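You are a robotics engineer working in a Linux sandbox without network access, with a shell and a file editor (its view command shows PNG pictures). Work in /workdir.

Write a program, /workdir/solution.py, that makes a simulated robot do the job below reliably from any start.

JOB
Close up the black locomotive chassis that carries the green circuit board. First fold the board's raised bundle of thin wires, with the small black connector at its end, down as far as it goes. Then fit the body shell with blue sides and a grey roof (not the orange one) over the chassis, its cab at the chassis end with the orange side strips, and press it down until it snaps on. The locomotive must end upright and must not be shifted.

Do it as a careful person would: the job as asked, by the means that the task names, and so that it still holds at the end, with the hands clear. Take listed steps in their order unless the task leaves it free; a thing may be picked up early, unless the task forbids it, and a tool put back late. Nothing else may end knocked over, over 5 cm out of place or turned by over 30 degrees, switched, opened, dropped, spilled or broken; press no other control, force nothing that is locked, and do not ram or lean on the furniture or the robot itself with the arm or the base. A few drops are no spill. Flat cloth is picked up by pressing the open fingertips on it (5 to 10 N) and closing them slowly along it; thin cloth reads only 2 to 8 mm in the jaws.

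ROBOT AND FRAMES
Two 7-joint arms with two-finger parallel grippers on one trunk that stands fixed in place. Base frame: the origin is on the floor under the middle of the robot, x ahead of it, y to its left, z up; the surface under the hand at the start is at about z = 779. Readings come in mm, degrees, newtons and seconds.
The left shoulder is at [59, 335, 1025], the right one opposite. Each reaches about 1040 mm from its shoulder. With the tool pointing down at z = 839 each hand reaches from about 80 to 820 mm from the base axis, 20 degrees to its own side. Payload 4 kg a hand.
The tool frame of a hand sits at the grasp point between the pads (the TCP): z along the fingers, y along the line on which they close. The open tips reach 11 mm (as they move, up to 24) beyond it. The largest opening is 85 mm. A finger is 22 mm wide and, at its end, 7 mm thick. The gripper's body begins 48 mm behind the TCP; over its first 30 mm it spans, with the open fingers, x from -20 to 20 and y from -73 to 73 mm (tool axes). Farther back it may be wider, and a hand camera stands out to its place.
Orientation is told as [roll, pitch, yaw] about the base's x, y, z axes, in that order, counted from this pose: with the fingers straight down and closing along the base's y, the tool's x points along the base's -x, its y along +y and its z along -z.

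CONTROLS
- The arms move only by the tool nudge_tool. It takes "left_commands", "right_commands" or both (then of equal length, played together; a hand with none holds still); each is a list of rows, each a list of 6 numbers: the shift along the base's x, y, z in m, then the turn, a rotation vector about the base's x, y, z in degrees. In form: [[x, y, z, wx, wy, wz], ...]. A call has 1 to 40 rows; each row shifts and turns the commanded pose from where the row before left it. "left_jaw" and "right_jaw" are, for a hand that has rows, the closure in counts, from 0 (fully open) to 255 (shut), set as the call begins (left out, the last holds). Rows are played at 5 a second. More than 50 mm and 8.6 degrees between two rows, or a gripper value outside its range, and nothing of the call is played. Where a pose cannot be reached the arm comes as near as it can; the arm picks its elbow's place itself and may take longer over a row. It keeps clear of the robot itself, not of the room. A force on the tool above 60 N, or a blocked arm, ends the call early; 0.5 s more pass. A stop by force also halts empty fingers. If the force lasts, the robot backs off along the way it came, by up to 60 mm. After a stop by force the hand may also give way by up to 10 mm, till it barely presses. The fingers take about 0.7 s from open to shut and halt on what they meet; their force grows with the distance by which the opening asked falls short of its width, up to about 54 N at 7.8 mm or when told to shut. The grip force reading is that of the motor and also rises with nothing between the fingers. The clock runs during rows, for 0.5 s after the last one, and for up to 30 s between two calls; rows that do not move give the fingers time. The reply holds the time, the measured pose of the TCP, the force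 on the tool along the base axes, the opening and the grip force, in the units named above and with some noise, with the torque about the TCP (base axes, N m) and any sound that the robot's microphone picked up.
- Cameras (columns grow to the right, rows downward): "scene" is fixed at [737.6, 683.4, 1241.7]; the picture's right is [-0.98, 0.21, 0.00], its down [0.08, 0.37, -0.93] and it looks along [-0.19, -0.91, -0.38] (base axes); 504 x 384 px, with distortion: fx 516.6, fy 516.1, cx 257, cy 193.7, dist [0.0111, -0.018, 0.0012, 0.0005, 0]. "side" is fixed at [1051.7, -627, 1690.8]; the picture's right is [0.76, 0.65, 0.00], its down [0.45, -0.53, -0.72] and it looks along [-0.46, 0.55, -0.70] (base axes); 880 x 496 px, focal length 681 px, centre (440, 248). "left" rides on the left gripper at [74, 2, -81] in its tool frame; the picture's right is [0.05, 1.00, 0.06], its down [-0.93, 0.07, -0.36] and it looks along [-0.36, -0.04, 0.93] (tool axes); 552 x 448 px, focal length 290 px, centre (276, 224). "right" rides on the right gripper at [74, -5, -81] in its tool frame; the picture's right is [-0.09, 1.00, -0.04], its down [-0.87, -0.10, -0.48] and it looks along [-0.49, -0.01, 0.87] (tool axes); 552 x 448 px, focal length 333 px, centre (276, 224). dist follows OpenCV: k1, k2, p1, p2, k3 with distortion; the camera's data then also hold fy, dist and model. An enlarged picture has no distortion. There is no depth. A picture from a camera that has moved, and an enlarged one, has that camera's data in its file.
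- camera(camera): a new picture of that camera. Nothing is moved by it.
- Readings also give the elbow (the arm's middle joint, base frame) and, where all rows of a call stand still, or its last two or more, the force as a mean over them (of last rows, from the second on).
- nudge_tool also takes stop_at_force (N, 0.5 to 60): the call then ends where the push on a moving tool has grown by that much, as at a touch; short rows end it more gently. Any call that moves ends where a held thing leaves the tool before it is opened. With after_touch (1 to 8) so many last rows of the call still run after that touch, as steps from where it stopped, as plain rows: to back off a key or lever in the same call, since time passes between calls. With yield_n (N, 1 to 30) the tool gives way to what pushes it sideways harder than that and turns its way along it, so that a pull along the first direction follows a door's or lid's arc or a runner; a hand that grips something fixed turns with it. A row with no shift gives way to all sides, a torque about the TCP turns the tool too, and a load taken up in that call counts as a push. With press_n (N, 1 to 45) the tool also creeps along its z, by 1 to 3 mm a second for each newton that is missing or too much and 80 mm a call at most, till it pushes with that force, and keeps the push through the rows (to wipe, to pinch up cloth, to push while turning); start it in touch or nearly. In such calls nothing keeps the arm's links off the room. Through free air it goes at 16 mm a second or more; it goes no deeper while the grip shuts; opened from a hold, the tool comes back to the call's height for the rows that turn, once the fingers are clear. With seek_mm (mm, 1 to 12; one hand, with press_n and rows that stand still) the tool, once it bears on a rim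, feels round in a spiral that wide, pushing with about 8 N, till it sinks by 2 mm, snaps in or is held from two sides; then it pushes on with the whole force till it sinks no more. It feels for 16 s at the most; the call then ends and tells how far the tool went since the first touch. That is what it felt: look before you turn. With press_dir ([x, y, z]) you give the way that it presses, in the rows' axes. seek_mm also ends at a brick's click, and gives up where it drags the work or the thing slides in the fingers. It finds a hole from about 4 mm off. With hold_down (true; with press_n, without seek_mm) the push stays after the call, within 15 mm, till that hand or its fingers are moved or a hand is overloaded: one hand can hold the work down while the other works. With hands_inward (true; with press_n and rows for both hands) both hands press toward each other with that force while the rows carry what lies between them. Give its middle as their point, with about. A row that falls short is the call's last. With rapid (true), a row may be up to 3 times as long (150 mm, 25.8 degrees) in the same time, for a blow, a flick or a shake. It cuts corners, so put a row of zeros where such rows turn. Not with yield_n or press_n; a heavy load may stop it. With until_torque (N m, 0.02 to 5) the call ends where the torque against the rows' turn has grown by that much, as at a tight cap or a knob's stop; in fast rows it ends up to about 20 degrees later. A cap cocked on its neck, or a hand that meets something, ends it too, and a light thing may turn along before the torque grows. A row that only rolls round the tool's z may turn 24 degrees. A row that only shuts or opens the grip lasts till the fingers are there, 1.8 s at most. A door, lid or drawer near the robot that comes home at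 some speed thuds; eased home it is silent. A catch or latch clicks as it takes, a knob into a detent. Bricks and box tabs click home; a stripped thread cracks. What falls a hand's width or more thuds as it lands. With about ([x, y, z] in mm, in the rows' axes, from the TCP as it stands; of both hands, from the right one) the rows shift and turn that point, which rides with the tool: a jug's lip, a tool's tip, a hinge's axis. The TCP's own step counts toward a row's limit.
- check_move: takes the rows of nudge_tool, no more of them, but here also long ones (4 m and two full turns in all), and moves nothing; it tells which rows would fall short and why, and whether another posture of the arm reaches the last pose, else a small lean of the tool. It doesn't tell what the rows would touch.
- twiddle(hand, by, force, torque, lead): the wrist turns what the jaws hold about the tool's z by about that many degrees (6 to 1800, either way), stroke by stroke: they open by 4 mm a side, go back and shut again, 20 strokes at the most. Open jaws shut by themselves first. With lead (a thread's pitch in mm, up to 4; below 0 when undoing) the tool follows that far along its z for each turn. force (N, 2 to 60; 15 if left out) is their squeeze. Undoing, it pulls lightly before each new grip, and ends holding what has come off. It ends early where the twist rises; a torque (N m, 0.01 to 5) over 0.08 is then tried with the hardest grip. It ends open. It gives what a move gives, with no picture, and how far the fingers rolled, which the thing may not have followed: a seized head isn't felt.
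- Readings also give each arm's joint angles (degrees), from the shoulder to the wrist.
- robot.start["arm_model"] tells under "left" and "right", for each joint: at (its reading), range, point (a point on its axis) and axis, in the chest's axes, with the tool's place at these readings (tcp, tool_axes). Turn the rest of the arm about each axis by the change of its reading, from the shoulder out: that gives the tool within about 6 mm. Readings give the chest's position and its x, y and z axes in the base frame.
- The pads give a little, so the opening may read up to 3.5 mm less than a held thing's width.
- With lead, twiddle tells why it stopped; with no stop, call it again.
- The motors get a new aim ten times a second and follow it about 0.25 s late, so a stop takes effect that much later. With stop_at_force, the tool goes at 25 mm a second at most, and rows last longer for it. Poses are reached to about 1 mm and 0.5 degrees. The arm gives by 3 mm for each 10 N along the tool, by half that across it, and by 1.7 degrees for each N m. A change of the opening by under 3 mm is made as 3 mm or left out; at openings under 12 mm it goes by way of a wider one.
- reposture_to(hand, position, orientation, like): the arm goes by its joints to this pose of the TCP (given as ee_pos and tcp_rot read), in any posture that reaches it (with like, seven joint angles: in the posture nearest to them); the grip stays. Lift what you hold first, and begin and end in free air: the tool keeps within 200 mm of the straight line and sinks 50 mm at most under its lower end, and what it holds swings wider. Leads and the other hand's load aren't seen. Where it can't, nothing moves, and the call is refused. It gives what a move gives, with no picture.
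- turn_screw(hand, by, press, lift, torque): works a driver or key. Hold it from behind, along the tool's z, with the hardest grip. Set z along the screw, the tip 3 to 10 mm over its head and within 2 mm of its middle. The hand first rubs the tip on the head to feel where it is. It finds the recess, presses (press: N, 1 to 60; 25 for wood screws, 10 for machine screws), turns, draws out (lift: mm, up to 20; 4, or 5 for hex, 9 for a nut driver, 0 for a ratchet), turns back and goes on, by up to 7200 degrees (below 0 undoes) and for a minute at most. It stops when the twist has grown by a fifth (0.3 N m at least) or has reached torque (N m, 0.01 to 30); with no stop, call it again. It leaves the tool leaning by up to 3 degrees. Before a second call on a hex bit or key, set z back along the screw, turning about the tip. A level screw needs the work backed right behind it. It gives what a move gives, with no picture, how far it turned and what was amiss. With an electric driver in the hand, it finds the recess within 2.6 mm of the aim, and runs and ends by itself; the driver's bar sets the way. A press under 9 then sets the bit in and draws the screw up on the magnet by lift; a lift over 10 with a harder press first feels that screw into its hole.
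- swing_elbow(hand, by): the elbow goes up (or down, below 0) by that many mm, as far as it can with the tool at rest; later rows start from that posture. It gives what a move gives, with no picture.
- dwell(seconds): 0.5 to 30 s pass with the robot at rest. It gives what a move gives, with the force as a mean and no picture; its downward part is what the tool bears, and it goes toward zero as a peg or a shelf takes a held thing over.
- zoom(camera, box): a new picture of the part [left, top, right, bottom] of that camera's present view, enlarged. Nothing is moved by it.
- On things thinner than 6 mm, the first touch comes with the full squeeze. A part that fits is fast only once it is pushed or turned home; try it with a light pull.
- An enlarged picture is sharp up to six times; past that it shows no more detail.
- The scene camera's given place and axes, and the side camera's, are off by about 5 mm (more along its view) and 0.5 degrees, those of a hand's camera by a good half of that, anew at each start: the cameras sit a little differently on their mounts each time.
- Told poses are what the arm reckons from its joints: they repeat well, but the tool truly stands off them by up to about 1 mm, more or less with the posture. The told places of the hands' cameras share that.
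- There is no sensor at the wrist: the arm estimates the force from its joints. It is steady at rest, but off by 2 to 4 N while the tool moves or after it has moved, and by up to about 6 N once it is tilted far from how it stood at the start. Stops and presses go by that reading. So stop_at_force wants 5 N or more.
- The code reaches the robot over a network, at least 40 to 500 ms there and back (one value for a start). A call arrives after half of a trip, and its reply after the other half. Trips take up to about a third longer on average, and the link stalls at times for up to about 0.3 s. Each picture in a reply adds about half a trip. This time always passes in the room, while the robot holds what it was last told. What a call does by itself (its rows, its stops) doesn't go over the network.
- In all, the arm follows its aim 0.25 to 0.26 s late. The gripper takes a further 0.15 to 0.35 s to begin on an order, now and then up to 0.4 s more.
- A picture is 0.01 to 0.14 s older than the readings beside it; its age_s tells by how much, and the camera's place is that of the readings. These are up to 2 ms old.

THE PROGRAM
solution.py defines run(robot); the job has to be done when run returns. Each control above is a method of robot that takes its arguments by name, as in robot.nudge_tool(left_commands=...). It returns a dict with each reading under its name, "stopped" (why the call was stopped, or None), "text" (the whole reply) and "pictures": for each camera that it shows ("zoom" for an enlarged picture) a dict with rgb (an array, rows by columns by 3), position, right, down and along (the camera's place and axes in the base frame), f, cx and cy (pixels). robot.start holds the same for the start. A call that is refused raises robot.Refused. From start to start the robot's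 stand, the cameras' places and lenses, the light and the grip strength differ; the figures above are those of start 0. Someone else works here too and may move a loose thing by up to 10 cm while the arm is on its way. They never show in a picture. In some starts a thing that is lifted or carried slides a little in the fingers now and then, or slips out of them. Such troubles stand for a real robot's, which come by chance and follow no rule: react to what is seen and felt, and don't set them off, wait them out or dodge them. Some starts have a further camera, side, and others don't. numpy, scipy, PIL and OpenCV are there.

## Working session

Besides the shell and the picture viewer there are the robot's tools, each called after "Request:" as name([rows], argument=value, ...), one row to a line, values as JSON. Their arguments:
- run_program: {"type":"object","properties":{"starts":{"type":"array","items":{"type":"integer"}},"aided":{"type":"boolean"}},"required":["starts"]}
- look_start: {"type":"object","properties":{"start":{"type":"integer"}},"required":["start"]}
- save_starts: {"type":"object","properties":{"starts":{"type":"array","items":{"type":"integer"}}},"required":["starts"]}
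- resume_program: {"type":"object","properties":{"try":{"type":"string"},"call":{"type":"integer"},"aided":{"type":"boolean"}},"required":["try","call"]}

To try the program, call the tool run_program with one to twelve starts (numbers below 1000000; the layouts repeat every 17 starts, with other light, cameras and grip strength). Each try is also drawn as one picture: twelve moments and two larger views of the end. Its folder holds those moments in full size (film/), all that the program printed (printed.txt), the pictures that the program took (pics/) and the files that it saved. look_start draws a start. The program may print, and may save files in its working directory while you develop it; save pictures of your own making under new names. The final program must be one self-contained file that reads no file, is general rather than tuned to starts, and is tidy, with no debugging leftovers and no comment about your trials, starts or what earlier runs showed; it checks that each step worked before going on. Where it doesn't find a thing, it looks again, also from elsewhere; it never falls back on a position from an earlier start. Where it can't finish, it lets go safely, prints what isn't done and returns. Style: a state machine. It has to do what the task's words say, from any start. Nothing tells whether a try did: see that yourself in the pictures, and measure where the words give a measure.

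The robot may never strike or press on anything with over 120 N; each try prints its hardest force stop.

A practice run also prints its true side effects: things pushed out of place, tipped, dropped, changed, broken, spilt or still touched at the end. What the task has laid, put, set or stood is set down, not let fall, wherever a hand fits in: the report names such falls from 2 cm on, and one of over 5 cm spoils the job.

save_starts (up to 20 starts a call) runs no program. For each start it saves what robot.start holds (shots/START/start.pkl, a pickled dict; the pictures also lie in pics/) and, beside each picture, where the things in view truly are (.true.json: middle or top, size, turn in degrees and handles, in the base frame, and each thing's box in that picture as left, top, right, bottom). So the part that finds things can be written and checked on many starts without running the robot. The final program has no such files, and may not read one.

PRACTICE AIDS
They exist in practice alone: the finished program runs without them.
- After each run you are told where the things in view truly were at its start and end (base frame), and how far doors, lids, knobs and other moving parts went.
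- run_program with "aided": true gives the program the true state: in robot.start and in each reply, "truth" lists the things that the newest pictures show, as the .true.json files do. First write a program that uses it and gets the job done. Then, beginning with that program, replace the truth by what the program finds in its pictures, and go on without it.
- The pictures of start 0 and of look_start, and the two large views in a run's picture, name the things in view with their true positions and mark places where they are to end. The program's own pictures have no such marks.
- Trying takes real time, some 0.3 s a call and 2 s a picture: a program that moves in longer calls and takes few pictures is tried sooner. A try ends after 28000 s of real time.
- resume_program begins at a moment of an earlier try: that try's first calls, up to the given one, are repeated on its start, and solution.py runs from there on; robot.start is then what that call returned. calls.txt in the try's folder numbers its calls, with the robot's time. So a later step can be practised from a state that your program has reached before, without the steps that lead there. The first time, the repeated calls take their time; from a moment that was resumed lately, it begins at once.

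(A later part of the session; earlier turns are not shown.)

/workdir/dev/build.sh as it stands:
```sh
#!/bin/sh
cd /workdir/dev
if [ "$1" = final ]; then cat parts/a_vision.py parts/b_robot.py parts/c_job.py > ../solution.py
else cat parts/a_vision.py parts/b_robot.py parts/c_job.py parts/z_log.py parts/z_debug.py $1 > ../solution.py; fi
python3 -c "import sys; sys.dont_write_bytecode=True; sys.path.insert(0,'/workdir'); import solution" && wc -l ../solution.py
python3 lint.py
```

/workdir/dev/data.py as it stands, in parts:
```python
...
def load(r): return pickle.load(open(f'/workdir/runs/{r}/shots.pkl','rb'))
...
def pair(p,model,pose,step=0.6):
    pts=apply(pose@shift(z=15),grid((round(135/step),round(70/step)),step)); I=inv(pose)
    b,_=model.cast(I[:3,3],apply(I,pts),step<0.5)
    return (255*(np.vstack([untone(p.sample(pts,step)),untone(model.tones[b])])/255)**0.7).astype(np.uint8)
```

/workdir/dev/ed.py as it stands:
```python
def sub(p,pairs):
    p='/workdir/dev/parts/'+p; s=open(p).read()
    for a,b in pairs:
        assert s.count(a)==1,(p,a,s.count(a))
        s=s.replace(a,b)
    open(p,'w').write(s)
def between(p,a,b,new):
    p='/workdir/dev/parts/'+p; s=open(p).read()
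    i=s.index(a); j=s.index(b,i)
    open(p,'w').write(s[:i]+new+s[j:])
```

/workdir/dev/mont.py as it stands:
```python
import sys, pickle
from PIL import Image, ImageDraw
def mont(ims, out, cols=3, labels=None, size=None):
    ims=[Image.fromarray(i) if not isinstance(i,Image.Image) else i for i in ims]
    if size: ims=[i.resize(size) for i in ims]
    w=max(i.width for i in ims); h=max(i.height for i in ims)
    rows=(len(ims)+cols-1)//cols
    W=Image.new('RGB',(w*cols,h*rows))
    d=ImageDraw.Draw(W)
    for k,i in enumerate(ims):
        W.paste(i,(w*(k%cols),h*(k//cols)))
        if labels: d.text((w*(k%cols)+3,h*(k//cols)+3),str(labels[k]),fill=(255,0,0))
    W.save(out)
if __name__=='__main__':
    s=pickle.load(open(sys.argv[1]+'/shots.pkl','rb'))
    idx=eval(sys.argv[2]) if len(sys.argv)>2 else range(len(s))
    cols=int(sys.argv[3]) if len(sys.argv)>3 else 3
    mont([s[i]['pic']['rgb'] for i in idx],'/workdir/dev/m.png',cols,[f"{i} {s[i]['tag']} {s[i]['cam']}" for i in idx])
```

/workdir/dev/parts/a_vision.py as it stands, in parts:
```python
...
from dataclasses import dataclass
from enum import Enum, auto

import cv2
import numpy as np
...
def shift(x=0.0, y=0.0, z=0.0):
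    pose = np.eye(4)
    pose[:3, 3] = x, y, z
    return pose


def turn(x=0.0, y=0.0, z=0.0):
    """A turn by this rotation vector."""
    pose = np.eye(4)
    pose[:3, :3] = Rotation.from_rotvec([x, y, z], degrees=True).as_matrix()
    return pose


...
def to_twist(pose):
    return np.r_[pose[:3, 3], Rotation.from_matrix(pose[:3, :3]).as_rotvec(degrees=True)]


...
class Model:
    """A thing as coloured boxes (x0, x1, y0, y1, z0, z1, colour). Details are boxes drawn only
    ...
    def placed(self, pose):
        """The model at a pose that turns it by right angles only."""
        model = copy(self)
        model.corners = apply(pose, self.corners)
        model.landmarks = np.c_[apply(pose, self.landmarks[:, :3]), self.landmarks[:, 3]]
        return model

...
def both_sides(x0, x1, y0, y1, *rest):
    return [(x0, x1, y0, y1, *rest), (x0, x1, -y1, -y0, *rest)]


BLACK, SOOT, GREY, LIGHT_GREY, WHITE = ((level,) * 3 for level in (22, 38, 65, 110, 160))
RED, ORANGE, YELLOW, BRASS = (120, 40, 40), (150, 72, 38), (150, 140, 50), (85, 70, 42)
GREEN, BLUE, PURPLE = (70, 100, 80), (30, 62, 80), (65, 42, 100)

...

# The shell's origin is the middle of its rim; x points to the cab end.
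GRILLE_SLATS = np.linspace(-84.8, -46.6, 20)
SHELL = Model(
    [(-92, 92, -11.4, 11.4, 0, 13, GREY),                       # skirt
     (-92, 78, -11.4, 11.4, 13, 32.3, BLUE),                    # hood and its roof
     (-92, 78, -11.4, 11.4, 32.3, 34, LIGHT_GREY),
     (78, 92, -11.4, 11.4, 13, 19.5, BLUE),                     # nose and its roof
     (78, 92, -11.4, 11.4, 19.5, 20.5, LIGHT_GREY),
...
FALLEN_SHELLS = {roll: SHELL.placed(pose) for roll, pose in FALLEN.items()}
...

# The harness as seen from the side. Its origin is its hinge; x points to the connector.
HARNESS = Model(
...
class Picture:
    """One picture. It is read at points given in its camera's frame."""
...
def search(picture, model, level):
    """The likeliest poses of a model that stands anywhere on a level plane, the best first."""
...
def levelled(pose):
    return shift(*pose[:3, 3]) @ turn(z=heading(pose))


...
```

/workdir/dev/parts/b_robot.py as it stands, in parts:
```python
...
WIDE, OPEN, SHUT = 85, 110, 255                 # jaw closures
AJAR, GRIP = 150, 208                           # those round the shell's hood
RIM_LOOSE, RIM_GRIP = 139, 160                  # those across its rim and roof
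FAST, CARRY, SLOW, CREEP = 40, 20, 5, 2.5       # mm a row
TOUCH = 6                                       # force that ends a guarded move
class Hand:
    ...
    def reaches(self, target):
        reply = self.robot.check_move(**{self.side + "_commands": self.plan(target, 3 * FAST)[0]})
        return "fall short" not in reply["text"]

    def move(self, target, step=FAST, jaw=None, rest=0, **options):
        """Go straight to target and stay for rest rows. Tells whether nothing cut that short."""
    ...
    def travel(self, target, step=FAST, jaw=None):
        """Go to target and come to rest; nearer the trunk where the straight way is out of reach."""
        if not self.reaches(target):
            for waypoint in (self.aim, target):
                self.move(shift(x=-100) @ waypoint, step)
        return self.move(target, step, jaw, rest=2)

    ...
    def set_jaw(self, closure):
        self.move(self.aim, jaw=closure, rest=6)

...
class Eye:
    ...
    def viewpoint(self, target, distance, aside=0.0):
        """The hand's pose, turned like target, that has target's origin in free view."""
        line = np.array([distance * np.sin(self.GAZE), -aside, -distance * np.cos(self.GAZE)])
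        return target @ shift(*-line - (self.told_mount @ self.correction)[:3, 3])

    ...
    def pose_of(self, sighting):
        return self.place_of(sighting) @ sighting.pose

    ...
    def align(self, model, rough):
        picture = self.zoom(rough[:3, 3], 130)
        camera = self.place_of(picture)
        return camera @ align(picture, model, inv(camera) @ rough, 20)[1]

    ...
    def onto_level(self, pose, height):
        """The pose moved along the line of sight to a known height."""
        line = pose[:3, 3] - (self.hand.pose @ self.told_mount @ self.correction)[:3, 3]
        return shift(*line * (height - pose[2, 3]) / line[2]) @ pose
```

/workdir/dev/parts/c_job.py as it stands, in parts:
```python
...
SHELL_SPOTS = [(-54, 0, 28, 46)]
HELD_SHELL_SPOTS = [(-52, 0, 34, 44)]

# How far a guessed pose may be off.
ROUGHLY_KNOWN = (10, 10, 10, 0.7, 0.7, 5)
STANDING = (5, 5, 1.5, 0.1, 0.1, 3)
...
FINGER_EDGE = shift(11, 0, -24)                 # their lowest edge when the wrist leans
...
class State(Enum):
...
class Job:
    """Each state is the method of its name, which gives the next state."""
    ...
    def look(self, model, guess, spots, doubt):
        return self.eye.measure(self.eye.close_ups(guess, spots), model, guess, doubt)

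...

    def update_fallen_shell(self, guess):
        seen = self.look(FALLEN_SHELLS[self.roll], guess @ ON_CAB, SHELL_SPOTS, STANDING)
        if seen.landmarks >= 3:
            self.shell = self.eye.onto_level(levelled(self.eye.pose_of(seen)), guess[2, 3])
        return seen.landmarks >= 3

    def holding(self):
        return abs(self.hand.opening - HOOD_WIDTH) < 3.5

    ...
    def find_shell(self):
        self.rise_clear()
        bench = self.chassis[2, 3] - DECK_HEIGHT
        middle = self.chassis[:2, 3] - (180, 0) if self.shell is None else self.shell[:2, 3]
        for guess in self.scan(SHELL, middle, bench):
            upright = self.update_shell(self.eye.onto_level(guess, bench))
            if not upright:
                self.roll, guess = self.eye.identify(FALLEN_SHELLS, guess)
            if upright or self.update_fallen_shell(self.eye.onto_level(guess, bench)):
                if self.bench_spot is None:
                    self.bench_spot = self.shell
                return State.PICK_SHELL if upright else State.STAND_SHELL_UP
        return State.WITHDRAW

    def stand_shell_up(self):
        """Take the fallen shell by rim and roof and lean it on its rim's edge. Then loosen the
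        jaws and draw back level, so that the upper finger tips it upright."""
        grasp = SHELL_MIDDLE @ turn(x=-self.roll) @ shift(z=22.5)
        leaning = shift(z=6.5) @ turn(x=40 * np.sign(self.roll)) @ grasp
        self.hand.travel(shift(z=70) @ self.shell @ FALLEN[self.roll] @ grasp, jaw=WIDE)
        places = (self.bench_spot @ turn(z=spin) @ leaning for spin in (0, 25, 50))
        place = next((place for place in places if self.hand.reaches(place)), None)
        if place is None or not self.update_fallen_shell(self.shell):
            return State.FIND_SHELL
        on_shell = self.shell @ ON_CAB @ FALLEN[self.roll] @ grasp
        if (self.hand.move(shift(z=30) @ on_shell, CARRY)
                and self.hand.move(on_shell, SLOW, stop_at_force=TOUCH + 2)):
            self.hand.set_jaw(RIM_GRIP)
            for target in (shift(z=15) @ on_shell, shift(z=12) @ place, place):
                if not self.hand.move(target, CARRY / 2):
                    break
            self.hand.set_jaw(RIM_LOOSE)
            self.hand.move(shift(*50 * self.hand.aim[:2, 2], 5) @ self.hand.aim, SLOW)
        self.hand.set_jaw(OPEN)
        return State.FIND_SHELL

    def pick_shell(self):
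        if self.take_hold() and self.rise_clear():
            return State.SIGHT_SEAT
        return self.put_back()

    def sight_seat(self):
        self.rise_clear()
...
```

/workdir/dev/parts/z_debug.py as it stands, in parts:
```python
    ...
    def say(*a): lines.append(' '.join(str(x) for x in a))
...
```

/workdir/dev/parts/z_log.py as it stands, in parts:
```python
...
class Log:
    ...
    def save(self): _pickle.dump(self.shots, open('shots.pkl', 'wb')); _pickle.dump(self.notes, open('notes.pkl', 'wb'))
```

Request:
run_program(starts=[24,23], aided=true)

```text
start 24: the program ran to its end; ended at 411 s after 183 calls; force stops 0; side effects: spare shell tipped; picture: runs/027_start24/film.png
truly, at the start (base frame, mm): wire harness middle [605.0, 82.0, 857.0], turned to -40.0 degrees (shut -100.0, open 0.0); locomotive chassis middle [614.0, 32.0, 826.0], turned -77.0 degrees; harness socket middle [603.0, 95.0, 863.0], turned to -25.0 degrees (shut -25.0, open 90.0); blue spare shell middle [424.0, -44.0, 804.0], turned -85.0 degrees; front truck swivel middle [600.0, 98.0, 817.0], turned to -0.0 degrees (shut 0.0, open 9.0); five-pin plug middle [637.0, 85.0, 844.0], turned -60.0 degrees; front truck middle [599.0, 100.0, 813.0], turned to -0.0 degrees (shut 0.0, open 4.0); steel probe middle [541.0, 76.0, 789.0], turned -72.0 degrees; sound decoder middle [614.0, 35.0, 846.0], turned -77.0 degrees; roller stand middle [597.0, 113.0, 795.0], turned -77.0 degrees; rear truck swivel middle [628.0, -28.0, 817.0], turned to -0.0 degrees (shut 0.0, open 9.0); locomotive shell middle [676.0, 77.0, 850.0], turned -79.0 degrees; rear truck middle [628.0, -30.0, 813.0], turned to 0.0 degrees (shut 0.0, open 4.0); motor flywheel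 middle [613.0, 37.0, 830.0], turned to 0.0 degrees (shut 0.0, open 360.0); roller stand middle [603.0, 83.0, 795.0], turned -77.0 degrees; roller stand middle [631.0, -43.0, 795.0], turned -77.0 degrees
truly, at the end (base frame, mm): locomotive chassis middle [614.0, 32.0, 826.0], turned -78.0 degrees; kitchen scale middle [319.0, -642.0, 795.0], turned -91.0 degrees; kitchen scale tare button middle [232.0, -695.0, 805.0], slid to -0.0 (shut 0.0, open 2.0); soldering iron cord middle [562.0, -640.0, 790.0]
truly, parts that move: wire harness turns from -100 (shut) to 0 (open) degrees: -40 at the start, -99.1 to -40 on the way, -98.7 at the end; harness socket turns from -25 (shut) to 90 (open) degrees: -25 at the start, -29.9 to -25 on the way, -26.3 at the end; front truck swivel turns from 0 (shut) to 9 (open) degrees: -0 at the start, -0 to -0 on the way, 0 at the end; front truck turns from 0 (shut) to 4 (open) degrees: -0 at the start, -0 to -0 on the way, -0 at the end; rear truck swivel turns from 0 (shut) to 9 (open) degrees: -0 at the start, -0 to -0 on the way, 0 at the end; rear truck turns from 0 (shut) to 4 (open) degrees: 0 at the start, 0 to 0 on the way, 0 at the end; motor flywheel turns from 0 (shut) to 360 (open) degrees: 0 at the start, 0 to 0 on the way, 0 at the end; orange motor lead turns from 0 (shut) to 40 (open) degrees: 0 at the start, 0 to 0 on the way, 0 at the end
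folded True fitted False sounds  lean 25 {'CHECK_HARNESS': 3, 'FOLD_HARNESS': 2, 'FIND_SHELL': 6, 'STAND_SHELL_UP': 3, 'PICK_SHELL': 2}

start 23: the program ran to its end; ended at 438 s after 207 calls; force stops 0; side effects: none; picture: runs/027_start23/film.png
truly, at the start (base frame, mm): wire harness middle [807.0, 66.0, 850.0], turned to -40.0 degrees (shut -100.0, open 0.0); locomotive chassis middle [821.0, 17.0, 820.0], turned -71.0 degrees; blue spare shell middle [626.0, -77.0, 798.0], turned -56.0 degrees
truly, at the end (base frame, mm): wire harness middle [808.0, 64.0, 841.0], turned to -98.9 degrees (shut -100.0, open 0.0); locomotive chassis middle [822.0, 17.0, 820.0], turned -71.0 degrees; sound decoder middle [821.0, 20.0, 840.0], turned -71.0 degrees; blue spare shell middle [821.0, 18.0, 835.0], turned -71.0 degrees; harness socket middle [804.0, 76.0, 833.0], turned to -25.0 degrees (shut -25.0, open 90.0); motor flywheel middle [820.0, 22.0, 824.0], turned to 3.9 degrees (shut 0.0, open 360.0); steel probe middle [771.0, -51.0, 783.0], turned -82.0 degrees; front truck middle [799.0, 83.0, 807.0], turned to -0.0 degrees (shut 0.0, open 4.0); five-pin plug middle [839.0, 72.0, 837.0], turned -55.0 degrees; roller stand middle [805.0, 66.0, 789.0], turned -71.0 degrees; rear truck swivel middle [841.0, -42.0, 810.0], turned to -0.1 degrees (shut 0.0, open 9.0); roller stand middle [795.0, 95.0, 789.0], turned -71.0 degrees; rear truck leading wheelset middle [836.0, -27.0, 801.0], turned to 0.3 degrees (shut 0.0, open 360.0); rear truck middle [842.0, -44.0, 807.0], turned to 0.0 degrees (shut 0.0, open 4.0); rear lamp lead middle [871.0, 63.0, 842.0]; third stand left roller middle [835.0, -23.0, 793.0], turned to -0.9 degrees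 (shut 0.0, open 360.0)
truly, parts that move: wire harness turns from -100 (shut) to 0 (open) degrees: -40 at the start, -98.9 to -40 on the way, -98.9 at the end; harness socket turns from -25 (shut) to 90 (open) degrees: -25 at the start, -25 to -25 on the way, -25 at the end; motor flywheel turns from 0 (shut) to 360 (open) degrees: 0 at the start, 0 to 3.9 on the way, 3.9 at the end; front truck turns from 0 (shut) to 4 (open) degrees: -0 at the start, -0.1 to -0 on the way, -0 at the end; rear truck swivel turns from 0 (shut) to 9 (open) degrees: -0 at the start, -0.1 to 0.1 on the way, -0.1 at the end; rear truck turns from 0 (shut) to 4 (open) degrees: 0 at the start, -0.1 to 0.1 on the way, 0 at the end; orange motor lead turns from 0 (shut) to 40 (open) degrees: 0 at the start, 0 to 0 on the way, 0 at the end; front truck swivel turns from 0 (shut) to 9 (open) degrees: -0 at the start, -0 to 0.1 on the way, 0.1 at the end
folded True fitted True sounds snap lean 39 {'CHECK_HARNESS': 4, 'FOLD_HARNESS': 3, 'FIND_SHELL': 7, 'PICK_SHELL': 7, 'SIGHT_SEAT': 2, 'CHECK_FIT': 2}
```

```bash
cd /workdir && cat > dev/lg.sh <<'E'
#!/bin/sh
sed 's/  */ /g' /workdir/runs/$1/log.txt | sed 's/| harness.*shell//; s/ ch \[.*//; s/; the commanded.*//; s/\.0\([],]\)/\1/g' | cut -c1-${2:-120}
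E
chmod +x dev/lg.sh; dev/lg.sh 027_start24 | sed -n '/FIND_SHELL/,$p' | head -72; echo; dev/lg.sh 027_start23 | sed -n '/FIND_SHELL/,/SEAT_SHELL/p' | grep '==\|!!'
```

```text
== FIND_SHELL t 69.0 shot 18  [424, -44, 804] -85.0 0
 search 0.72@[421, -45, 787] 0.72@[422, -45, 786] 0.68@[431, -53, 773] 0.30@[254, 95, 803] 0.29@[350, -75, 802]
 measure SHELL 8 [-1.29 -0.78 -1.17 -0.00 0.02 0.43]
== LAY 1
 !! left hand out of reach, approached as far as the arm can: row 1 (row 1: joint 6 at its end (1 is at the shoulder); s
== FIND_SHELL t 108.4 shot 21  [452, -46, 804] -93.0 79
 !! left hand out of reach, approached as far as the arm can: row 2 (row 2: joint 6 at its end (1 is at the shoulder); s
 search 0.69@[479, -51, 773] 0.69@[480, -51, 773] 0.69@[479, -51, 774] 0.69@[478, -51, 774] 0.27@[290, -74, 785]
 measure SHELL 2 [ 0.05 3.66 0.39 -0.00 0.01 0.56]
 measure None 4 [-0.65 -3.16 -3.54 0.03 -0.02 1.81]
== STAND_SHELL_UP t 113.8 shot 26  [449, -45, 802] -92.0 90
 su True [447.90 -44.80 894.10] 57.3 0.1 [ 0.90 0.50 -0.70] [449, -45, 802] -92.0 90 
 measure None 4 [-0.30 -0.43 -1.05 -0.00 -0.00 -0.18]
 su True [447.50 -47.30 854.10] 57.3 0.0 [-0.30 1.30 0.20] [449, -45, 802] -92.0 90 
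 su True [448.10 -47.70 823.70] 57.3 0.0 [ 0.60 0.00 1.60] [449, -45, 802] -92.0 90 
 su True [448.20 -47.60 823.90] 33.3 16.6 [ 0.80 -0.10 1.30] [449, -45, 802] -92.0 90 
 su True [448.10 -47.00 839.10] 33.3 16.5 [ 1.90 0.50 -0.80] [449, -45, 817] -92.0 90 
 su True [418.60 -45.90 830.90] 33.3 17.2 [ 2.40 0.10 -1.80] [436, -42, 817] -85.0 40 
 su True [418.70 -46.10 821.00] 33.3 16.7 [ 1.80 0.60 1.60] [436, -43, 807] -85.0 40 
 su True [417.70 -46.30 819.40] 38.4 0.1 [ 2.20 0.70 1.10] [437, -43, 807] -85.0 43 
 su True [380.70 -49.80 824.10] 38.4 0.0 [ 1.50 -0.30 -1.20] [422, -44, 804] -85.0 0 
 su True [380.60 -49.90 824.00] 48.3 0.0 [ 1.40 -0.20 -1.30] [422, -44, 804] -85.0 0 
== FIND_SHELL t 156.5 shot 27  [422, -44, 804] -85.0 0
 search 0.73@[419, -44, 788] 0.73@[419, -44, 788] 0.37@[352, 319, 808] 0.28@[323, -17, 811] 0.24@[348, -64, 813]
 measure SHELL 8 [-0.42 -0.62 -1.27 -0.03 0.00 -0.06]
== LAY -1
== FIND_SHELL t 196.7 shot 30  [392, -53, 802] -76.0 90
 search 0.55@[385, -47, 804] 0.55@[386, -48, 803] 0.47@[382, -48, 815] 0.26@[377, -63, 819] 0.21@[297, -35, 813]
 measure SHELL 0 [ 0.00 0.00 0.00 0.00 -0.00 -0.00]
 measure None 4 [-2.15 -0.69 -3.45 0.00 -0.03 2.87]
== STAND_SHELL_UP t 201.1 shot 35  [392, -53, 802] -76.0 90
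 su True [381.90 -55.50 894.00] 56.4 0.0 [ 1.60 1.20 1.30] [392, -53, 802] -76.0 90 
 measure None 4 [-0.05 0.78 -1.12 0.00 0.00 0.01]
 su True [382.20 -57.70 854.00] 56.4 0.0 [ 0.70 1.10 0.60] [392, -53, 802] -76.0 90 
 !! stopped in row 6 (left hand): the force on the tool changed by as much as was asked
 su False [382.50 -57.30 831.50] 56.7 0.6 [ 2.00 2.30 2.40] [392, -52, 802] -76.0 87 
 su True [383.90 -57.10 833.00] 49.2 1.9 [ 4.20 2.30 5.10] [391, -53, 802] -76.0 90 
== FIND_SHELL t 230.0 shot 36  [391, -53, 802] -76.0 90
 search 0.56@[383, -49, 804] 0.56@[382, -49, 806] 0.56@[383, -49, 804] 0.56@[385, -50, 801] 0.34@[292, -10, 793]
 measure SHELL 2 [-2.90 -6.66 1.98 0.00 0.01 -2.41]
 measure None 4 [-1.89 -0.92 -3.73 0.02 -0.04 2.49]
== STAND_SHELL_UP t 236.0 shot 41  [391, -53, 802] -76.0 90
 su True [381.50 -55.10 893.00] 57.3 0.0 [ 1.10 1.10 -1.00] [391, -53, 802] -76.0 90 
 measure None 4 [ 0.07 0.65 -1.34 0.00 -0.00 0.07]
 su True [380.90 -57.70 853.60] 57.3 0.0 [ 0.30 0.20 1.90] [391, -53, 802] -76.0 90 
 su True [381.50 -57.50 823.30] 57.3 0.0 [ 1.00 -0.40 1.20] [391, -53, 802] -76.0 90 
 su True [381.50 -57.60 824.10] 34.5 17.0 [ 3.30 -1.00 3.90] [380, -56, 802] -72.0 91 
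 su True [381.70 -57.50 838.80] 34.5 16.7 [ 0.60 -0.30 0.00] [380, -56, 816] -72.0 91 
 su True [418.40 -45.70 830.20] 34.5 16.7 [-0.80 -0.80 -1.50] [435, -43, 815] -82.0 141 
 su True [418.10 -46.70 821.10] 33.6 17.5 [-1.70 -2.70 4.90] [435, -43, 806] -82.0 143 
 su True [418.10 -46.70 821.20] 38.4 0.0 [-0.50 -2.20 -1.50] [433, -44, 806] -82.0 148 
 su True [380.30 -49.40 823.70] 38.4 0.1 [ 0.40 0.20 -1.60] [422, -45, 804] -81.0 178 
 su True [380.00 -49.50 823.60] 48.3 0.1 [ 0.40 0.20 -1.70] [422, -45, 804] -81.0 179 
== FIND_SHELL t 281.6 shot 42  [422, -45, 804] -81.0 179
 search 0.51@[409, -43, 796] 0.51@[409, -43, 797] 0.51@[408, -43, 798] 0.51@[412, -43, 792] 0.20@[203, -201, 792]
 measure SHELL 3 [ 0.03 -1.07 -4.82 -0.01 -0.10 0.51]
 measure None 2 [ 3.80 0.67 -1.25 -0.00 -0.02 -1.05]
 search 0.42@[133, -77, 813] 0.42@[133, -77, 813] 0.33@[135, -313, 809] 0.33@[61, -49, 802] 0.17@[65, 77, 795]
 measure SHELL 1 [-1.41 -1.84 0.21 0.00 0.00 -0.32]
 measure None 0 [-0.00 0.00 0.00 0.00 0.00 -0.00]
 search 0.46@[348, -20, 800] 0.44@[409, -43, 806] 0.43@[733, 129, 791] 0.31@[558, -107, 786] 0.28@[389, -77, 773]
 measure SHELL 2 [ 2.48 5.67 2.98 0.01 0.05 4.36]
 measure None 1 [ 3.29 1.96 -0.14 -0.00 0.00 -0.48]
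 measure SHELL 3 [-4.98 0.10 -4.85 -0.01 -0.09 0.06]
 measure None 2 [ 0.52 -2.65 4.38 0.01 0.00 -2.48]
 measure SHELL 2 [ 3.17 7.27 3.51 -0.00 0.00 -2.07]
 measure None 1 [ 3.00 1.34 -0.16 -0.00 -0.00 -1.18]
 search 0.49@[408, -38, 801] 0.49@[409, -38, 800] 0.39@[546, 362, 777] 0.23@[324, 204, 810] 0.19@[116, 69, 796]
 measure SHELL 3 [ 4.80 2.99 -0.77 -0.00 0.03 -0.44]
 measure None 2 [-3.40 -1.76 -3.29 0.00 -0.05 2.93]
 search 0.53@[395, -32, 804] 0.37@[121, 35, 810] 0.36@[67, 85, 791] 0.31@[-1, 344, 784] 0.27@[-18, 329, 806]
 measure SHELL 2 [-0.37 -0.07 -3.19 -0.00 -0.10 -1.32]

== FIND_SHELL t 75.8 shot 19  [626, -77, 798] -56.0 0
== LAY 1
 !! left hand out of reach, approached as far as the arm can: row 7 (row 7: joint 4 at its end (1 is at the shoulder); s
 !! left hand out of reach, approached as far as the arm can: row 2 (row 2: joint 4 at its end (1 is at the shoulder); s
== FIND_SHELL t 111.5 shot 22  [626, -77, 798] -59.0 0
 !! left hand out of reach, approached as far as the arm can: row 2 (row 2: joint 4 at its end (1 is at the shoulder); s
== LAY -1
== FIND_SHELL t 152.4 shot 25  [628, -75, 798] -51.0 0
== LAY -1
== FIND_SHELL t 192.8 shot 28  [627, -76, 798] -43.0 0
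== LAY 1
 !! left hand out of reach, approached as far as the arm can: row 15 (row 15: joint 4 at its end (1 is at the shoulder);
 !! left hand out of reach, approached as far as the arm can: row 3 (row 3: joint 4 at its end (1 is at the shoulder); s
== FIND_SHELL t 232.6 shot 31  [622, -76, 798] -46.0 0
 !! left hand out of reach, approached as far as the arm can: row 2 (row 2: joint 4 at its end (1 is at the shoulder); s
== PICK_SHELL t 263.2 shot 43  [622, -76, 798] -46.0 0
 !! stopped in row 4 (left hand): the held thing left the tool
== FIND_SHELL t 292.5 shot 45  [617, -79, 798] -48.0 0
== PICK_SHELL t 297.8 shot 48  [617, -79, 798] -48.0 0
== SIGHT_SEAT t 325.0 shot 50  [616, -79, 877] -48.0 0
 !! stopped in row 6 (left hand): the held thing left the tool
== FIND_SHELL t 329.6 shot 50  [658, -19, 798] -55.0 0
== PICK_SHELL t 334.4 shot 53  [658, -19, 798] -55.0 0
== SIGHT_SEAT t 360.3 shot 55  [658, -19, 877] -55.0 0
== LOWER_SHELL t 366.9 shot 59  [775, 2, 876] -72.0 0
== SEAT_SHELL t 373.1 shot 60  [822, 18, 845] -71.0 1
```

```bash
cd /workdir/dev && cat > t11.py <<'E'
exec(open('data.py').read())
S=load('027_start24')
bench=786.3; ims=[]
for i in (21,30,36):
    x=S[i]; t=S[i+3]['truth']['blue spare shell']; p=Picture(x['pic']); z=Picture(S[i+3]['pic'])
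    c=search(p,SHELL,inv(p.camera)@shift(*p.camera[:2,3],bench))[0]
    w=p.camera@c[1]
    print(i,t['centre'],t['yaw']+180,t['tilt'],'search',c[0],to_twist(w))
    for s,m in FALLEN_SHELLS.items():
        for spin in (0,180):
            l,q=align(z,m,inv(z.camera)@w@turn(z=spin),35)
            print('   ',s,spin,'%.2f'%l,to_twist(z.camera@q)[[0,1,2,5]])
            if i==30: ims.append(pair(z,m,q,0.9))
from PIL import Image
top=np.hstack([cv2.resize(S[k]['pic']['rgb'],(400,325)) for k in (33,34,35)])
Image.fromarray(np.vstack([top,np.hstack(ims)[:,:1200]])).save('v.png')
E
python3 t11.py
```

```text
21 [449.0, -45.0, 802.0] 88.0 90 search 0.6914392 [483.05 -51.85 767.50   0.00  -0.00  86.00]
    90 0 0.74 [454.97 -46.53 774.60  86.80]
    90 180 0.28 [495.39 -18.09 744.29 -98.80]
    -90 0 0.29 [478.12 -52.19 759.88  87.20]
    -90 180 0.65 [455.50 -37.54 774.51 -94.00]
30 [392.0, -53.0, 802.0] 104.0 90 search 0.5477252 [385.60 -47.51 802.40   0.00  -0.00  93.20]
    90 0 0.74 [380.12 -53.59 787.33 102.40]
    90 180 0.40 [369.25 -53.31 819.23 -77.60]
    -90 0 0.53 [383.24 -50.37 797.27 102.40]
    -90 180 0.64 [381.64 -51.28 782.63 -77.60]
36 [391.0, -53.0, 802.0] 104.0 90 search 0.55779654 [383.60 -49.27 803.62   0.00  -0.00  93.00]
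    90 0 0.75 [382.04 -53.81 785.11 102.20]
    90 180 0.44 [365.30 -55.03 818.57 -77.80]
    -90 0 0.55 [381.21 -50.81 798.06 102.20]
    -90 180 0.65 [383.44 -51.63 782.63 -77.80]
```

View /workdir/dev/v.png

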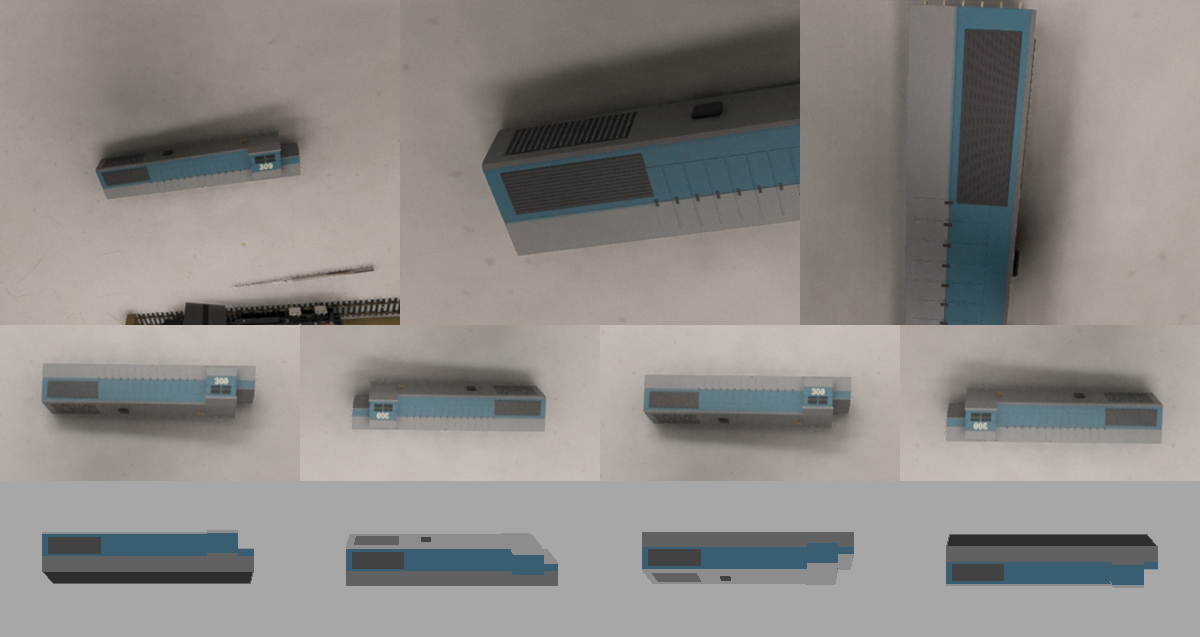

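```bash
cd /workdir/dev && python3 -B - <<'E'
from ed import *
between('a_vision.py',"# The shell's origin is the middle","# The harness as seen",'''
def shell_model(skirt, side, roof):
    """The shell in these colours. Its origin is the middle of its rim; x points to the cab end."""
    slats = np.linspace(-84.8, -46.6, 20)
    return Model(
        [(-92, 92, -11.4, 11.4, 0, 13, skirt),
         (-92, 78, -11.4, 11.4, 13, 32.3, side),                # hood
         (-92, 78, -11.4, 11.4, 32.3, 34, roof),
         (78, 92, -11.4, 11.4, 13, 19.5, side),                 # nose
         (78, 92, -11.4, 11.4, 19.5, 20.5, roof),
         (51, 77.5, -17.3, 17.3, 5.7, 13, skirt),               # cab
         (51, 77.5, -17.3, 17.3, 13, 30, side),
         (51, 77.5, -17.3, 17.3, 30, 32, roof),
         (-26.35, -17.35, -3, 3, 34, 35.4, SOOT),               # exhaust
         (-91, 91, -10.4, 10.4, -0.1, 0, BLACK),                # open underside
         *both_sides(-86.5, -41.3, 11.4, 11.7, 15.1, 29.7, SOOT),   # grilles
         (-85.5, -45.6, -7.45, 7.45, 34, 34.1, np.multiply(roof, 0.6))],
        background=(140, 140, 140),
        details=[(-85.5, -45.6, -7.45, 7.45, 34.1, 34.2, np.multiply(roof, 0.35)),
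                 *((x - 0.25, x + 0.25, -7.3, 7.3, 34.2, 34.3, roof) for x in slats)],
        landmarks=[*((x, y, 34.2, 2.6) for x in (-84.8, -46.6) for y in (-7.45, 7.45)),
                   *((x, y, z, 1.9) for x in (-86.5, -41.3) for y in (-11.2, 11.2) for z in (15.1, 29.7)),
                   (-21.85, 0, 35.4, 6.5)])


SHELL = shell_model(GREY, BLUE, LIGHT_GREY)
SHELL_MIDDLE = shift(z=17)

# The shell rolled onto either side, where other faces catch the light. The origin is on the bench.
FALLEN = {roll: shift(z=15.2) @ turn(x=roll) @ inv(SHELL_MIDDLE) for roll in (90, -90)}
FALLEN_SHELLS = {roll: shell_model(LIGHT_GREY, LIGHT_BLUE, GREY).placed(FALLEN[roll]) for roll in FALLEN}
ON_CAB = turn(y=-2.3)                   # the wide cab props its end up

''')
sub('a_vision.py',[('GREEN, BLUE, PURPLE = (70, 100, 80), (30, 62, 80), (65, 42, 100)','GREEN, BLUE, LIGHT_BLUE, PURPLE = (70, 100, 80), (30, 62, 80), (55, 100, 128), (65, 42, 100)')])
E
sed -i 's/^for i in (21,30,36):/for S,i,k,bench in [(S,i,3,786.3) for i in (21,30,36,42)]+[(load("023_start32"),i,1,771.2) for i in (22,27,31,34,37)]:/; s/S\[i+3\]/S[i+k]/g; /^from PIL/,$d' t11.py
sed -i "s/            print('   ',s,spin.*/            print('   ',s,spin,'%.2f'%l,to_twist(z.camera@q)[[0,1,2]].round().astype(int),end=';')/; s/^    print(i,t/    print();print(i,t/" t11.py; python3 t11.py
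```

```text
21 [449.0, -45.0, 802.0] 88.0 90 search 0.69246167 [483.05 -51.84 767.50   0.00  -0.00  86.00]
    90 0 0.82 [455 -47 775];    90 180 0.41 [460 -35 779];    -90 0 0.47 [460 -48 779];    -90 180 0.71 [459 -36 770];
30 [392.0, -53.0, 802.0] 104.0 90 search 0.5481944 [385.60 -47.91 804.06   0.00  -0.00  95.00]
    90 0 0.67 [385 -55 781];    90 180 0.62 [376 -54 811];    -90 0 0.81 [388 -52 790];    -90 180 0.56 [385 -48 777];
36 [391.0, -53.0, 802.0] 104.0 90 search 0.5573449 [383.62 -49.28 803.62   0.00  -0.00  93.00]
    90 0 0.67 [388 -55 778];    90 180 0.66 [376 -52 805];    -90 0 0.82 [381 -51 798];    -90 180 0.56 [387 -50 778];
42 [422.0, -45.0, 804.0] 99.0 179 search 0.5093276 [412.55 -43.66 791.59  -0.00  -0.00 101.00]
    90 0 0.59 [434 -41 811];    90 180 0.30 [419 -37 768];    -90 0 0.37 [419 -47 767];    -90 180 0.59 [434 -41 811];
22 [472.0, 11.0, 789.0] 108.0 0 search 0.75841606 [471.73  11.95 767.08  -0.00  -0.00 108.00]
    90 0 0.39 [ 476    3  740];    90 180 0.55 [ 466    9  767];    -90 0 0.63 [ 467   10  761];    -90 180 0.37 [ 462   13  789];
27 [501.0, 12.0, 786.0] 112.0 90 search 0.6691168 [520.14  18.87 769.25   0.00  -0.00 108.80]
    90 0 0.82 [ 500   13  768];    90 180 0.38 [ 495   19  780];    -90 0 0.45 [ 498   14  781];    -90 180 0.73 [ 498   14  771];
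31 [501.0, 12.0, 786.0] 112.0 90 search 0.61144716 [519.32  17.25 766.73  -0.00  -0.00 104.00]
    90 0 0.85 [ 497   13  772];    90 180 0.64 [ 514   35  742];    -90 0 0.76 [ 523   11  742];    -90 180 0.68 [ 494   15  779];
34 [501.0, 12.0, 786.0] 112.0 90 search 0.5836017 [532.59   0.80 754.46  -0.00   0.00 105.60]
    90 0 0.85 [ 507    4  759];    90 180 0.59 [ 534    4  735];    -90 0 0.70 [540 -12 735];    -90 180 0.70 [ 504    9  762];
37 [501.0, 12.0, 786.0] 112.0 90 search 0.6517149 [536.25  29.41 754.69  -0.00  -0.00 108.00]
    90 0 0.80 [ 526   26  740];    90 180 0.46 [ 509   31  762];    -90 0 0.52 [ 514   19  762];    -90 180 0.74 [ 508   32  755];
```

```bash
cd /workdir/dev && python3 -B - <<'E'
from ed import *
between('c_job.py','    def update_fallen_shell(self','    def holding(self):','''    def update_fallen_shell(self, guess, landmarks):
        seen = self.look(FALLEN_SHELLS[self.roll], guess @ ON_CAB, FALLEN_SHELL_SPOTS, STANDING)
        if seen.landmarks >= landmarks:
            self.shell = self.eye.onto_level(levelled(self.eye.pose_of(seen)), guess[2, 3])
        return seen.landmarks >= landmarks

''')
between('c_job.py','    def stand_shell_up(self):','    def pick_shell(self):','''    def stand_shell_up(self):
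        """Take the fallen shell by rim and roof and lean it on its rim's edge. Then loosen the
        jaws and draw back level, so that the upper finger tips it upright."""
        side = np.sign(self.roll)
        roof_view = self.eye.viewpoint(self.shell @ turn(y=self.lean), 230, aside=-100 * side)
        self.hand.travel(roof_view, jaw=WIDE)
        if not self.update_fallen_shell(self.shell, 6):
            return State.FIND_SHELL
        for spin, lean in product((0, 30), (0, 18, 35)):
            grasp = SHELL_MIDDLE @ turn(x=-self.roll) @ shift(11, 0, -1.5) @ turn(y=lean) @ inv(FINGER_EDGE)
            on_shell = self.shell @ ON_CAB @ FALLEN[self.roll] @ grasp
            spot = self.bench_spot @ turn(z=spin)
            on_edge = shift(z=6.5) @ turn(x=40 * side) @ grasp
            if self.hand.reaches(on_shell) and self.hand.reaches(spot @ on_edge):
                break
        else:
            return State.WITHDRAW
        if (self.hand.move(shift(z=45) @ on_shell, CARRY)
                and self.hand.move(on_shell, SLOW, stop_at_force=TOUCH + 2)):
            self.hand.set_jaw(RIM_GRIP)
            way = (shift(z=15) @ on_shell, spot @ shift(z=12) @ on_edge, spot @ on_edge)
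            if all(self.hand.move(target, 2 * SLOW) for target in way):
                self.hand.set_jaw(RIM_LOOSE)
                self.hand.move(spot @ shift(0, 38 * side, 5) @ on_edge, SLOW)
            self.hand.set_jaw(WIDE)
        return State.FIND_SHELL

''')
sub('c_job.py',[('self.update_fallen_shell(self.eye.onto_level(guess, bench)):','self.update_fallen_shell(self.eye.onto_level(guess, bench), 3):'),
('HELD_SHELL_SPOTS = [(-52, 0, 34, 44)]\n','HELD_SHELL_SPOTS = [(-52, 0, 34, 44)]\nFALLEN_SHELL_SPOTS = [(-54, 0, 20, 52)]\n')])
sub('a_vision.py',[('from enum import Enum, auto\n','from enum import Enum, auto\nfrom itertools import product\n')])
E
cat > hook_lay.py <<'E'

def HOOK(job, r, say):
    pick = job.pick_shell; todo = [-1, 1, -1]
    Job.VISITS = {**Job.VISITS, State.FIND_SHELL: 14, State.STAND_SHELL_UP: 7}
    def lay():
        if not todo: return pick()
        s = todo.pop(0); r.tag = 'LAY'; say('== LAY', s)
        h = job.hand; g = shift(0, 0, 49) @ turn(y=30)
        h.travel(shift(z=60) @ job.shell @ g, jaw=OPEN); h.move(job.shell @ g, SLOW); h.set_jaw(GRIP)
        h.move(shift(z=10) @ job.shell @ g, SLOW)
        h.move(job.shell @ shift(20, -30, 11) @ turn(z=8) @ turn(x=50 * s) @ g, 10)
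        h.set_jaw(170); h.move(h.aim @ shift(z=40), SLOW); h.move(shift(z=40) @ h.aim, CARRY)
        return State.FIND_SHELL
    job.pick_shell = lay
E
./build.sh hook_lay.py
```

```text
1054 ../solution.py
undefined: set() set() set()
unused: {'true_chassis', 'd', 'true_shell'} long: []
```

Request:
run_program(starts=[24,23,22], aided=true)

```text
start 24: the program ran to its end; ended at 307 s after 137 calls; force stops 0; side effects: spare shell tipped; picture: runs/028_start24/film.png
truly, at the start (base frame, mm): wire harness middle [605.0, 82.0, 857.0], turned to -40.0 degrees (shut -100.0, open 0.0); locomotive chassis middle [614.0, 32.0, 826.0], turned -77.0 degrees; harness socket middle [603.0, 95.0, 863.0], turned to -25.0 degrees (shut -25.0, open 90.0); blue spare shell middle [424.0, -44.0, 804.0], turned -85.0 degrees; front truck swivel middle [600.0, 98.0, 817.0], turned to -0.0 degrees (shut 0.0, open 9.0); five-pin plug middle [637.0, 85.0, 844.0], turned -60.0 degrees; front truck middle [599.0, 100.0, 813.0], turned to -0.0 degrees (shut 0.0, open 4.0); steel probe middle [541.0, 76.0, 789.0], turned -72.0 degrees; sound decoder middle [614.0, 35.0, 846.0], turned -77.0 degrees; roller stand middle [597.0, 113.0, 795.0], turned -77.0 degrees; rear truck swivel middle [628.0, -28.0, 817.0], turned to -0.0 degrees (shut 0.0, open 9.0); locomotive shell middle [676.0, 77.0, 850.0], turned -79.0 degrees; rear truck middle [628.0, -30.0, 813.0], turned to 0.0 degrees (shut 0.0, open 4.0); motor flywheel middle [613.0, 37.0, 830.0], turned to 0.0 degrees (shut 0.0, open 360.0); roller stand middle [603.0, 83.0, 795.0], turned -77.0 degrees; roller stand middle [631.0, -43.0, 795.0], turned -77.0 degrees
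truly, at the end (base frame, mm): locomotive chassis middle [614.0, 32.0, 826.0], turned -78.0 degrees; kitchen scale middle [319.0, -642.0, 795.0], turned -91.0 degrees; soldering iron middle [624.0, -527.0, 824.0], turned -1.0 degrees; kitchen scale tare button middle [232.0, -695.0, 805.0], slid to -0.0 (shut 0.0, open 2.0); soldering iron stand middle [641.0, -527.0, 810.0], turned -91.0 degrees; soldering iron cord middle [562.0, -640.0, 790.0]
truly, parts that move: wire harness turns from -100 (shut) to 0 (open) degrees: -40 at the start, -98.9 to -40 on the way, -98.8 at the end; harness socket turns from -25 (shut) to 90 (open) degrees: -25 at the start, -28 to -25 on the way, -26.2 at the end; front truck swivel turns from 0 (shut) to 9 (open) degrees: -0 at the start, -0 to -0 on the way, 0 at the end; front truck turns from 0 (shut) to 4 (open) degrees: -0 at the start, -0 to -0 on the way, -0 at the end; rear truck swivel turns from 0 (shut) to 9 (open) degrees: -0 at the start, -0 to -0 on the way, 0 at the end; rear truck turns from 0 (shut) to 4 (open) degrees: 0 at the start, 0 to 0 on the way, 0 at the end; motor flywheel turns from 0 (shut) to 360 (open) degrees: 0 at the start, 0 to 0 on the way, 0 at the end; orange motor lead turns from 0 (shut) to 40 (open) degrees: 0 at the start, 0 to 0 on the way, 0 at the end
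folded True fitted False sounds  lean 25 {'CHECK_HARNESS': 3, 'FOLD_HARNESS': 2, 'FIND_SHELL': 9, 'STAND_SHELL_UP': 8}

start 23: the program ran to its end; ended at 454 s after 205 calls; force stops 0; side effects: spare shell tipped; picture: runs/028_start23/film.png
truly, at the start (base frame, mm): wire harness middle [807.0, 66.0, 850.0], turned to -40.0 degrees (shut -100.0, open 0.0); locomotive chassis middle [821.0, 17.0, 820.0], turned -71.0 degrees; blue spare shell middle [626.0, -77.0, 798.0], turned -56.0 degrees
truly, at the end (base frame, mm): wire harness middle [808.0, 64.0, 841.0], turned to -99.0 degrees (shut -100.0, open 0.0); locomotive chassis middle [821.0, 17.0, 820.0], turned -71.0 degrees
truly, parts that move: wire harness turns from -100 (shut) to 0 (open) degrees: -40 at the start, -99 to -40 on the way, -99 at the end; harness socket turns from -25 (shut) to 90 (open) degrees: -25 at the start, -25 to -24.8 on the way, -24.8 at the end; motor flywheel turns from 0 (shut) to 360 (open) degrees: 0 at the start, 0 to 0 on the way, 0 at the end; front truck turns from 0 (shut) to 4 (open) degrees: -0 at the start, -0 to -0 on the way, -0 at the end; rear truck swivel turns from 0 (shut) to 9 (open) degrees: -0 at the start, -0 to 0.1 on the way, 0.1 at the end; rear truck turns from 0 (shut) to 4 (open) degrees: 0 at the start, 0 to 0 on the way, 0 at the end; orange motor lead turns from 0 (shut) to 40 (open) degrees: 0 at the start, 0 to 0 on the way, 0 at the end; front truck swivel turns from 0 (shut) to 9 (open) degrees: -0 at the start, -0 to 0.1 on the way, 0.1 at the end
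folded True fitted False sounds  lean 39 {'CHECK_HARNESS': 3, 'FOLD_HARNESS': 2, 'FIND_SHELL': 12, 'STAND_SHELL_UP': 8, 'PICK_SHELL': 4}

start 22: the program ran to its end; ended at 467 s after 298 calls; force stops 0; side effects: none; picture: runs/028_start22/film.png
truly, at the start (base frame, mm): wire harness middle [748.0, 67.0, 849.0], turned to -40.0 degrees (shut -100.0, open 0.0); locomotive chassis middle [756.0, 17.0, 818.0], turned -79.0 degrees; blue spare shell middle [549.0, -44.0, 796.0], turned -75.0 degrees; steel probe middle [645.0, -2.0, 781.0], turned -70.0 degrees; rear coupler middle [775.0, -88.0, 806.0], turned to 0.0 degrees (shut 0.0, open 18.0); rear truck swivel middle [767.0, -43.0, 809.0], turned to -0.0 degrees (shut 0.0, open 9.0); rear truck middle [767.0, -46.0, 805.0], turned to 0.0 degrees (shut 0.0, open 4.0); sound decoder middle [755.0, 20.0, 838.0], turned -79.0 degrees; roller stand middle [770.0, -59.0, 787.0], turned -79.0 degrees; motor flywheel middle [755.0, 22.0, 822.0], turned to 0.0 degrees (shut 0.0, open 360.0); roller stand middle [764.0, -28.0, 787.0], turned -79.0 degrees; harness socket middle [746.0, 80.0, 855.0], turned to -25.0 degrees (shut -25.0, open 90.0); five-pin plug middle [780.0, 69.0, 836.0], turned -62.0 degrees; boxed speaker middle [837.0, -4.0, 836.0], turned -81.0 degrees; front truck middle [743.0, 85.0, 805.0], turned to -0.0 degrees (shut 0.0, open 4.0); roller stand middle [746.0, 68.0, 787.0], turned -79.0 degrees
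truly, at the end (base frame, mm): wire harness middle [748.0, 66.0, 838.0], turned to -103.0 degrees (shut -100.0, open 0.0); locomotive chassis middle [756.0, 17.0, 818.0], turned -79.0 degrees; steel probe middle [645.0, -2.0, 781.0], turned -70.0 degrees; sound decoder middle [755.0, 20.0, 838.0], turned -79.0 degrees; blue spare shell middle [755.0, 18.0, 833.0], turned -79.0 degrees; motor flywheel middle [755.0, 22.0, 822.0], turned to 13.8 degrees (shut 0.0, open 360.0); five-pin plug middle [781.0, 69.0, 836.0], turned -63.0 degrees; front truck middle [743.0, 86.0, 805.0], turned to -0.0 degrees (shut 0.0, open 4.0); rear truck leading wheelset middle [764.0, -28.0, 799.0], turned to 1.0 degrees (shut 0.0, open 360.0); rear truck middle [767.0, -46.0, 805.0], turned to 0.0 degrees (shut 0.0, open 4.0); roller stand middle [746.0, 68.0, 787.0], turned -79.0 degrees; third stand left roller middle [763.0, -24.0, 791.0], turned to -0.4 degrees (shut 0.0, open 360.0); rear lamp lead middle [811.0, 56.0, 841.0]; third stand right roller middle [765.0, -31.0, 791.0], turned to 0.0 degrees (shut 0.0, open 360.0); roller stand middle [741.0, 98.0, 787.0], turned -79.0 degrees; speaker lead middle [816.0, 54.0, 842.0]
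truly, parts that move: wire harness turns from -100 (shut) to 0 (open) degrees: -40 at the start, -103 to -40 on the way, -103 at the end; rear coupler turns from 0 (shut) to 18 (open) degrees: 0 at the start, 0 to 0 on the way, -0 at the end; rear truck swivel turns from 0 (shut) to 9 (open) degrees: -0 at the start, -0.1 to 0.2 on the way, -0.1 at the end; rear truck turns from 0 (shut) to 4 (open) degrees: 0 at the start, -0.2 to 0.1 on the way, 0 at the end; motor flywheel turns from 0 (shut) to 360 (open) degrees: 0 at the start, 0 to 14.1 on the way, 13.8 at the end; harness socket turns from -25 (shut) to 90 (open) degrees: -25 at the start, -25.2 to -13.3 on the way, -13.3 at the end; front truck turns from 0 (shut) to 4 (open) degrees: -0 at the start, -0.2 to 0.1 on the way, -0 at the end; orange motor lead turns from 0 (shut) to 40 (open) degrees: 0 at the start, 0 to 0 on the way, 0 at the end
folded True fitted True sounds snap lean 25 {'CHECK_HARNESS': 4, 'FOLD_HARNESS': 3, 'FIND_SHELL': 8, 'STAND_SHELL_UP': 4, 'PICK_SHELL': 4, 'CHECK_FIT': 2}
```

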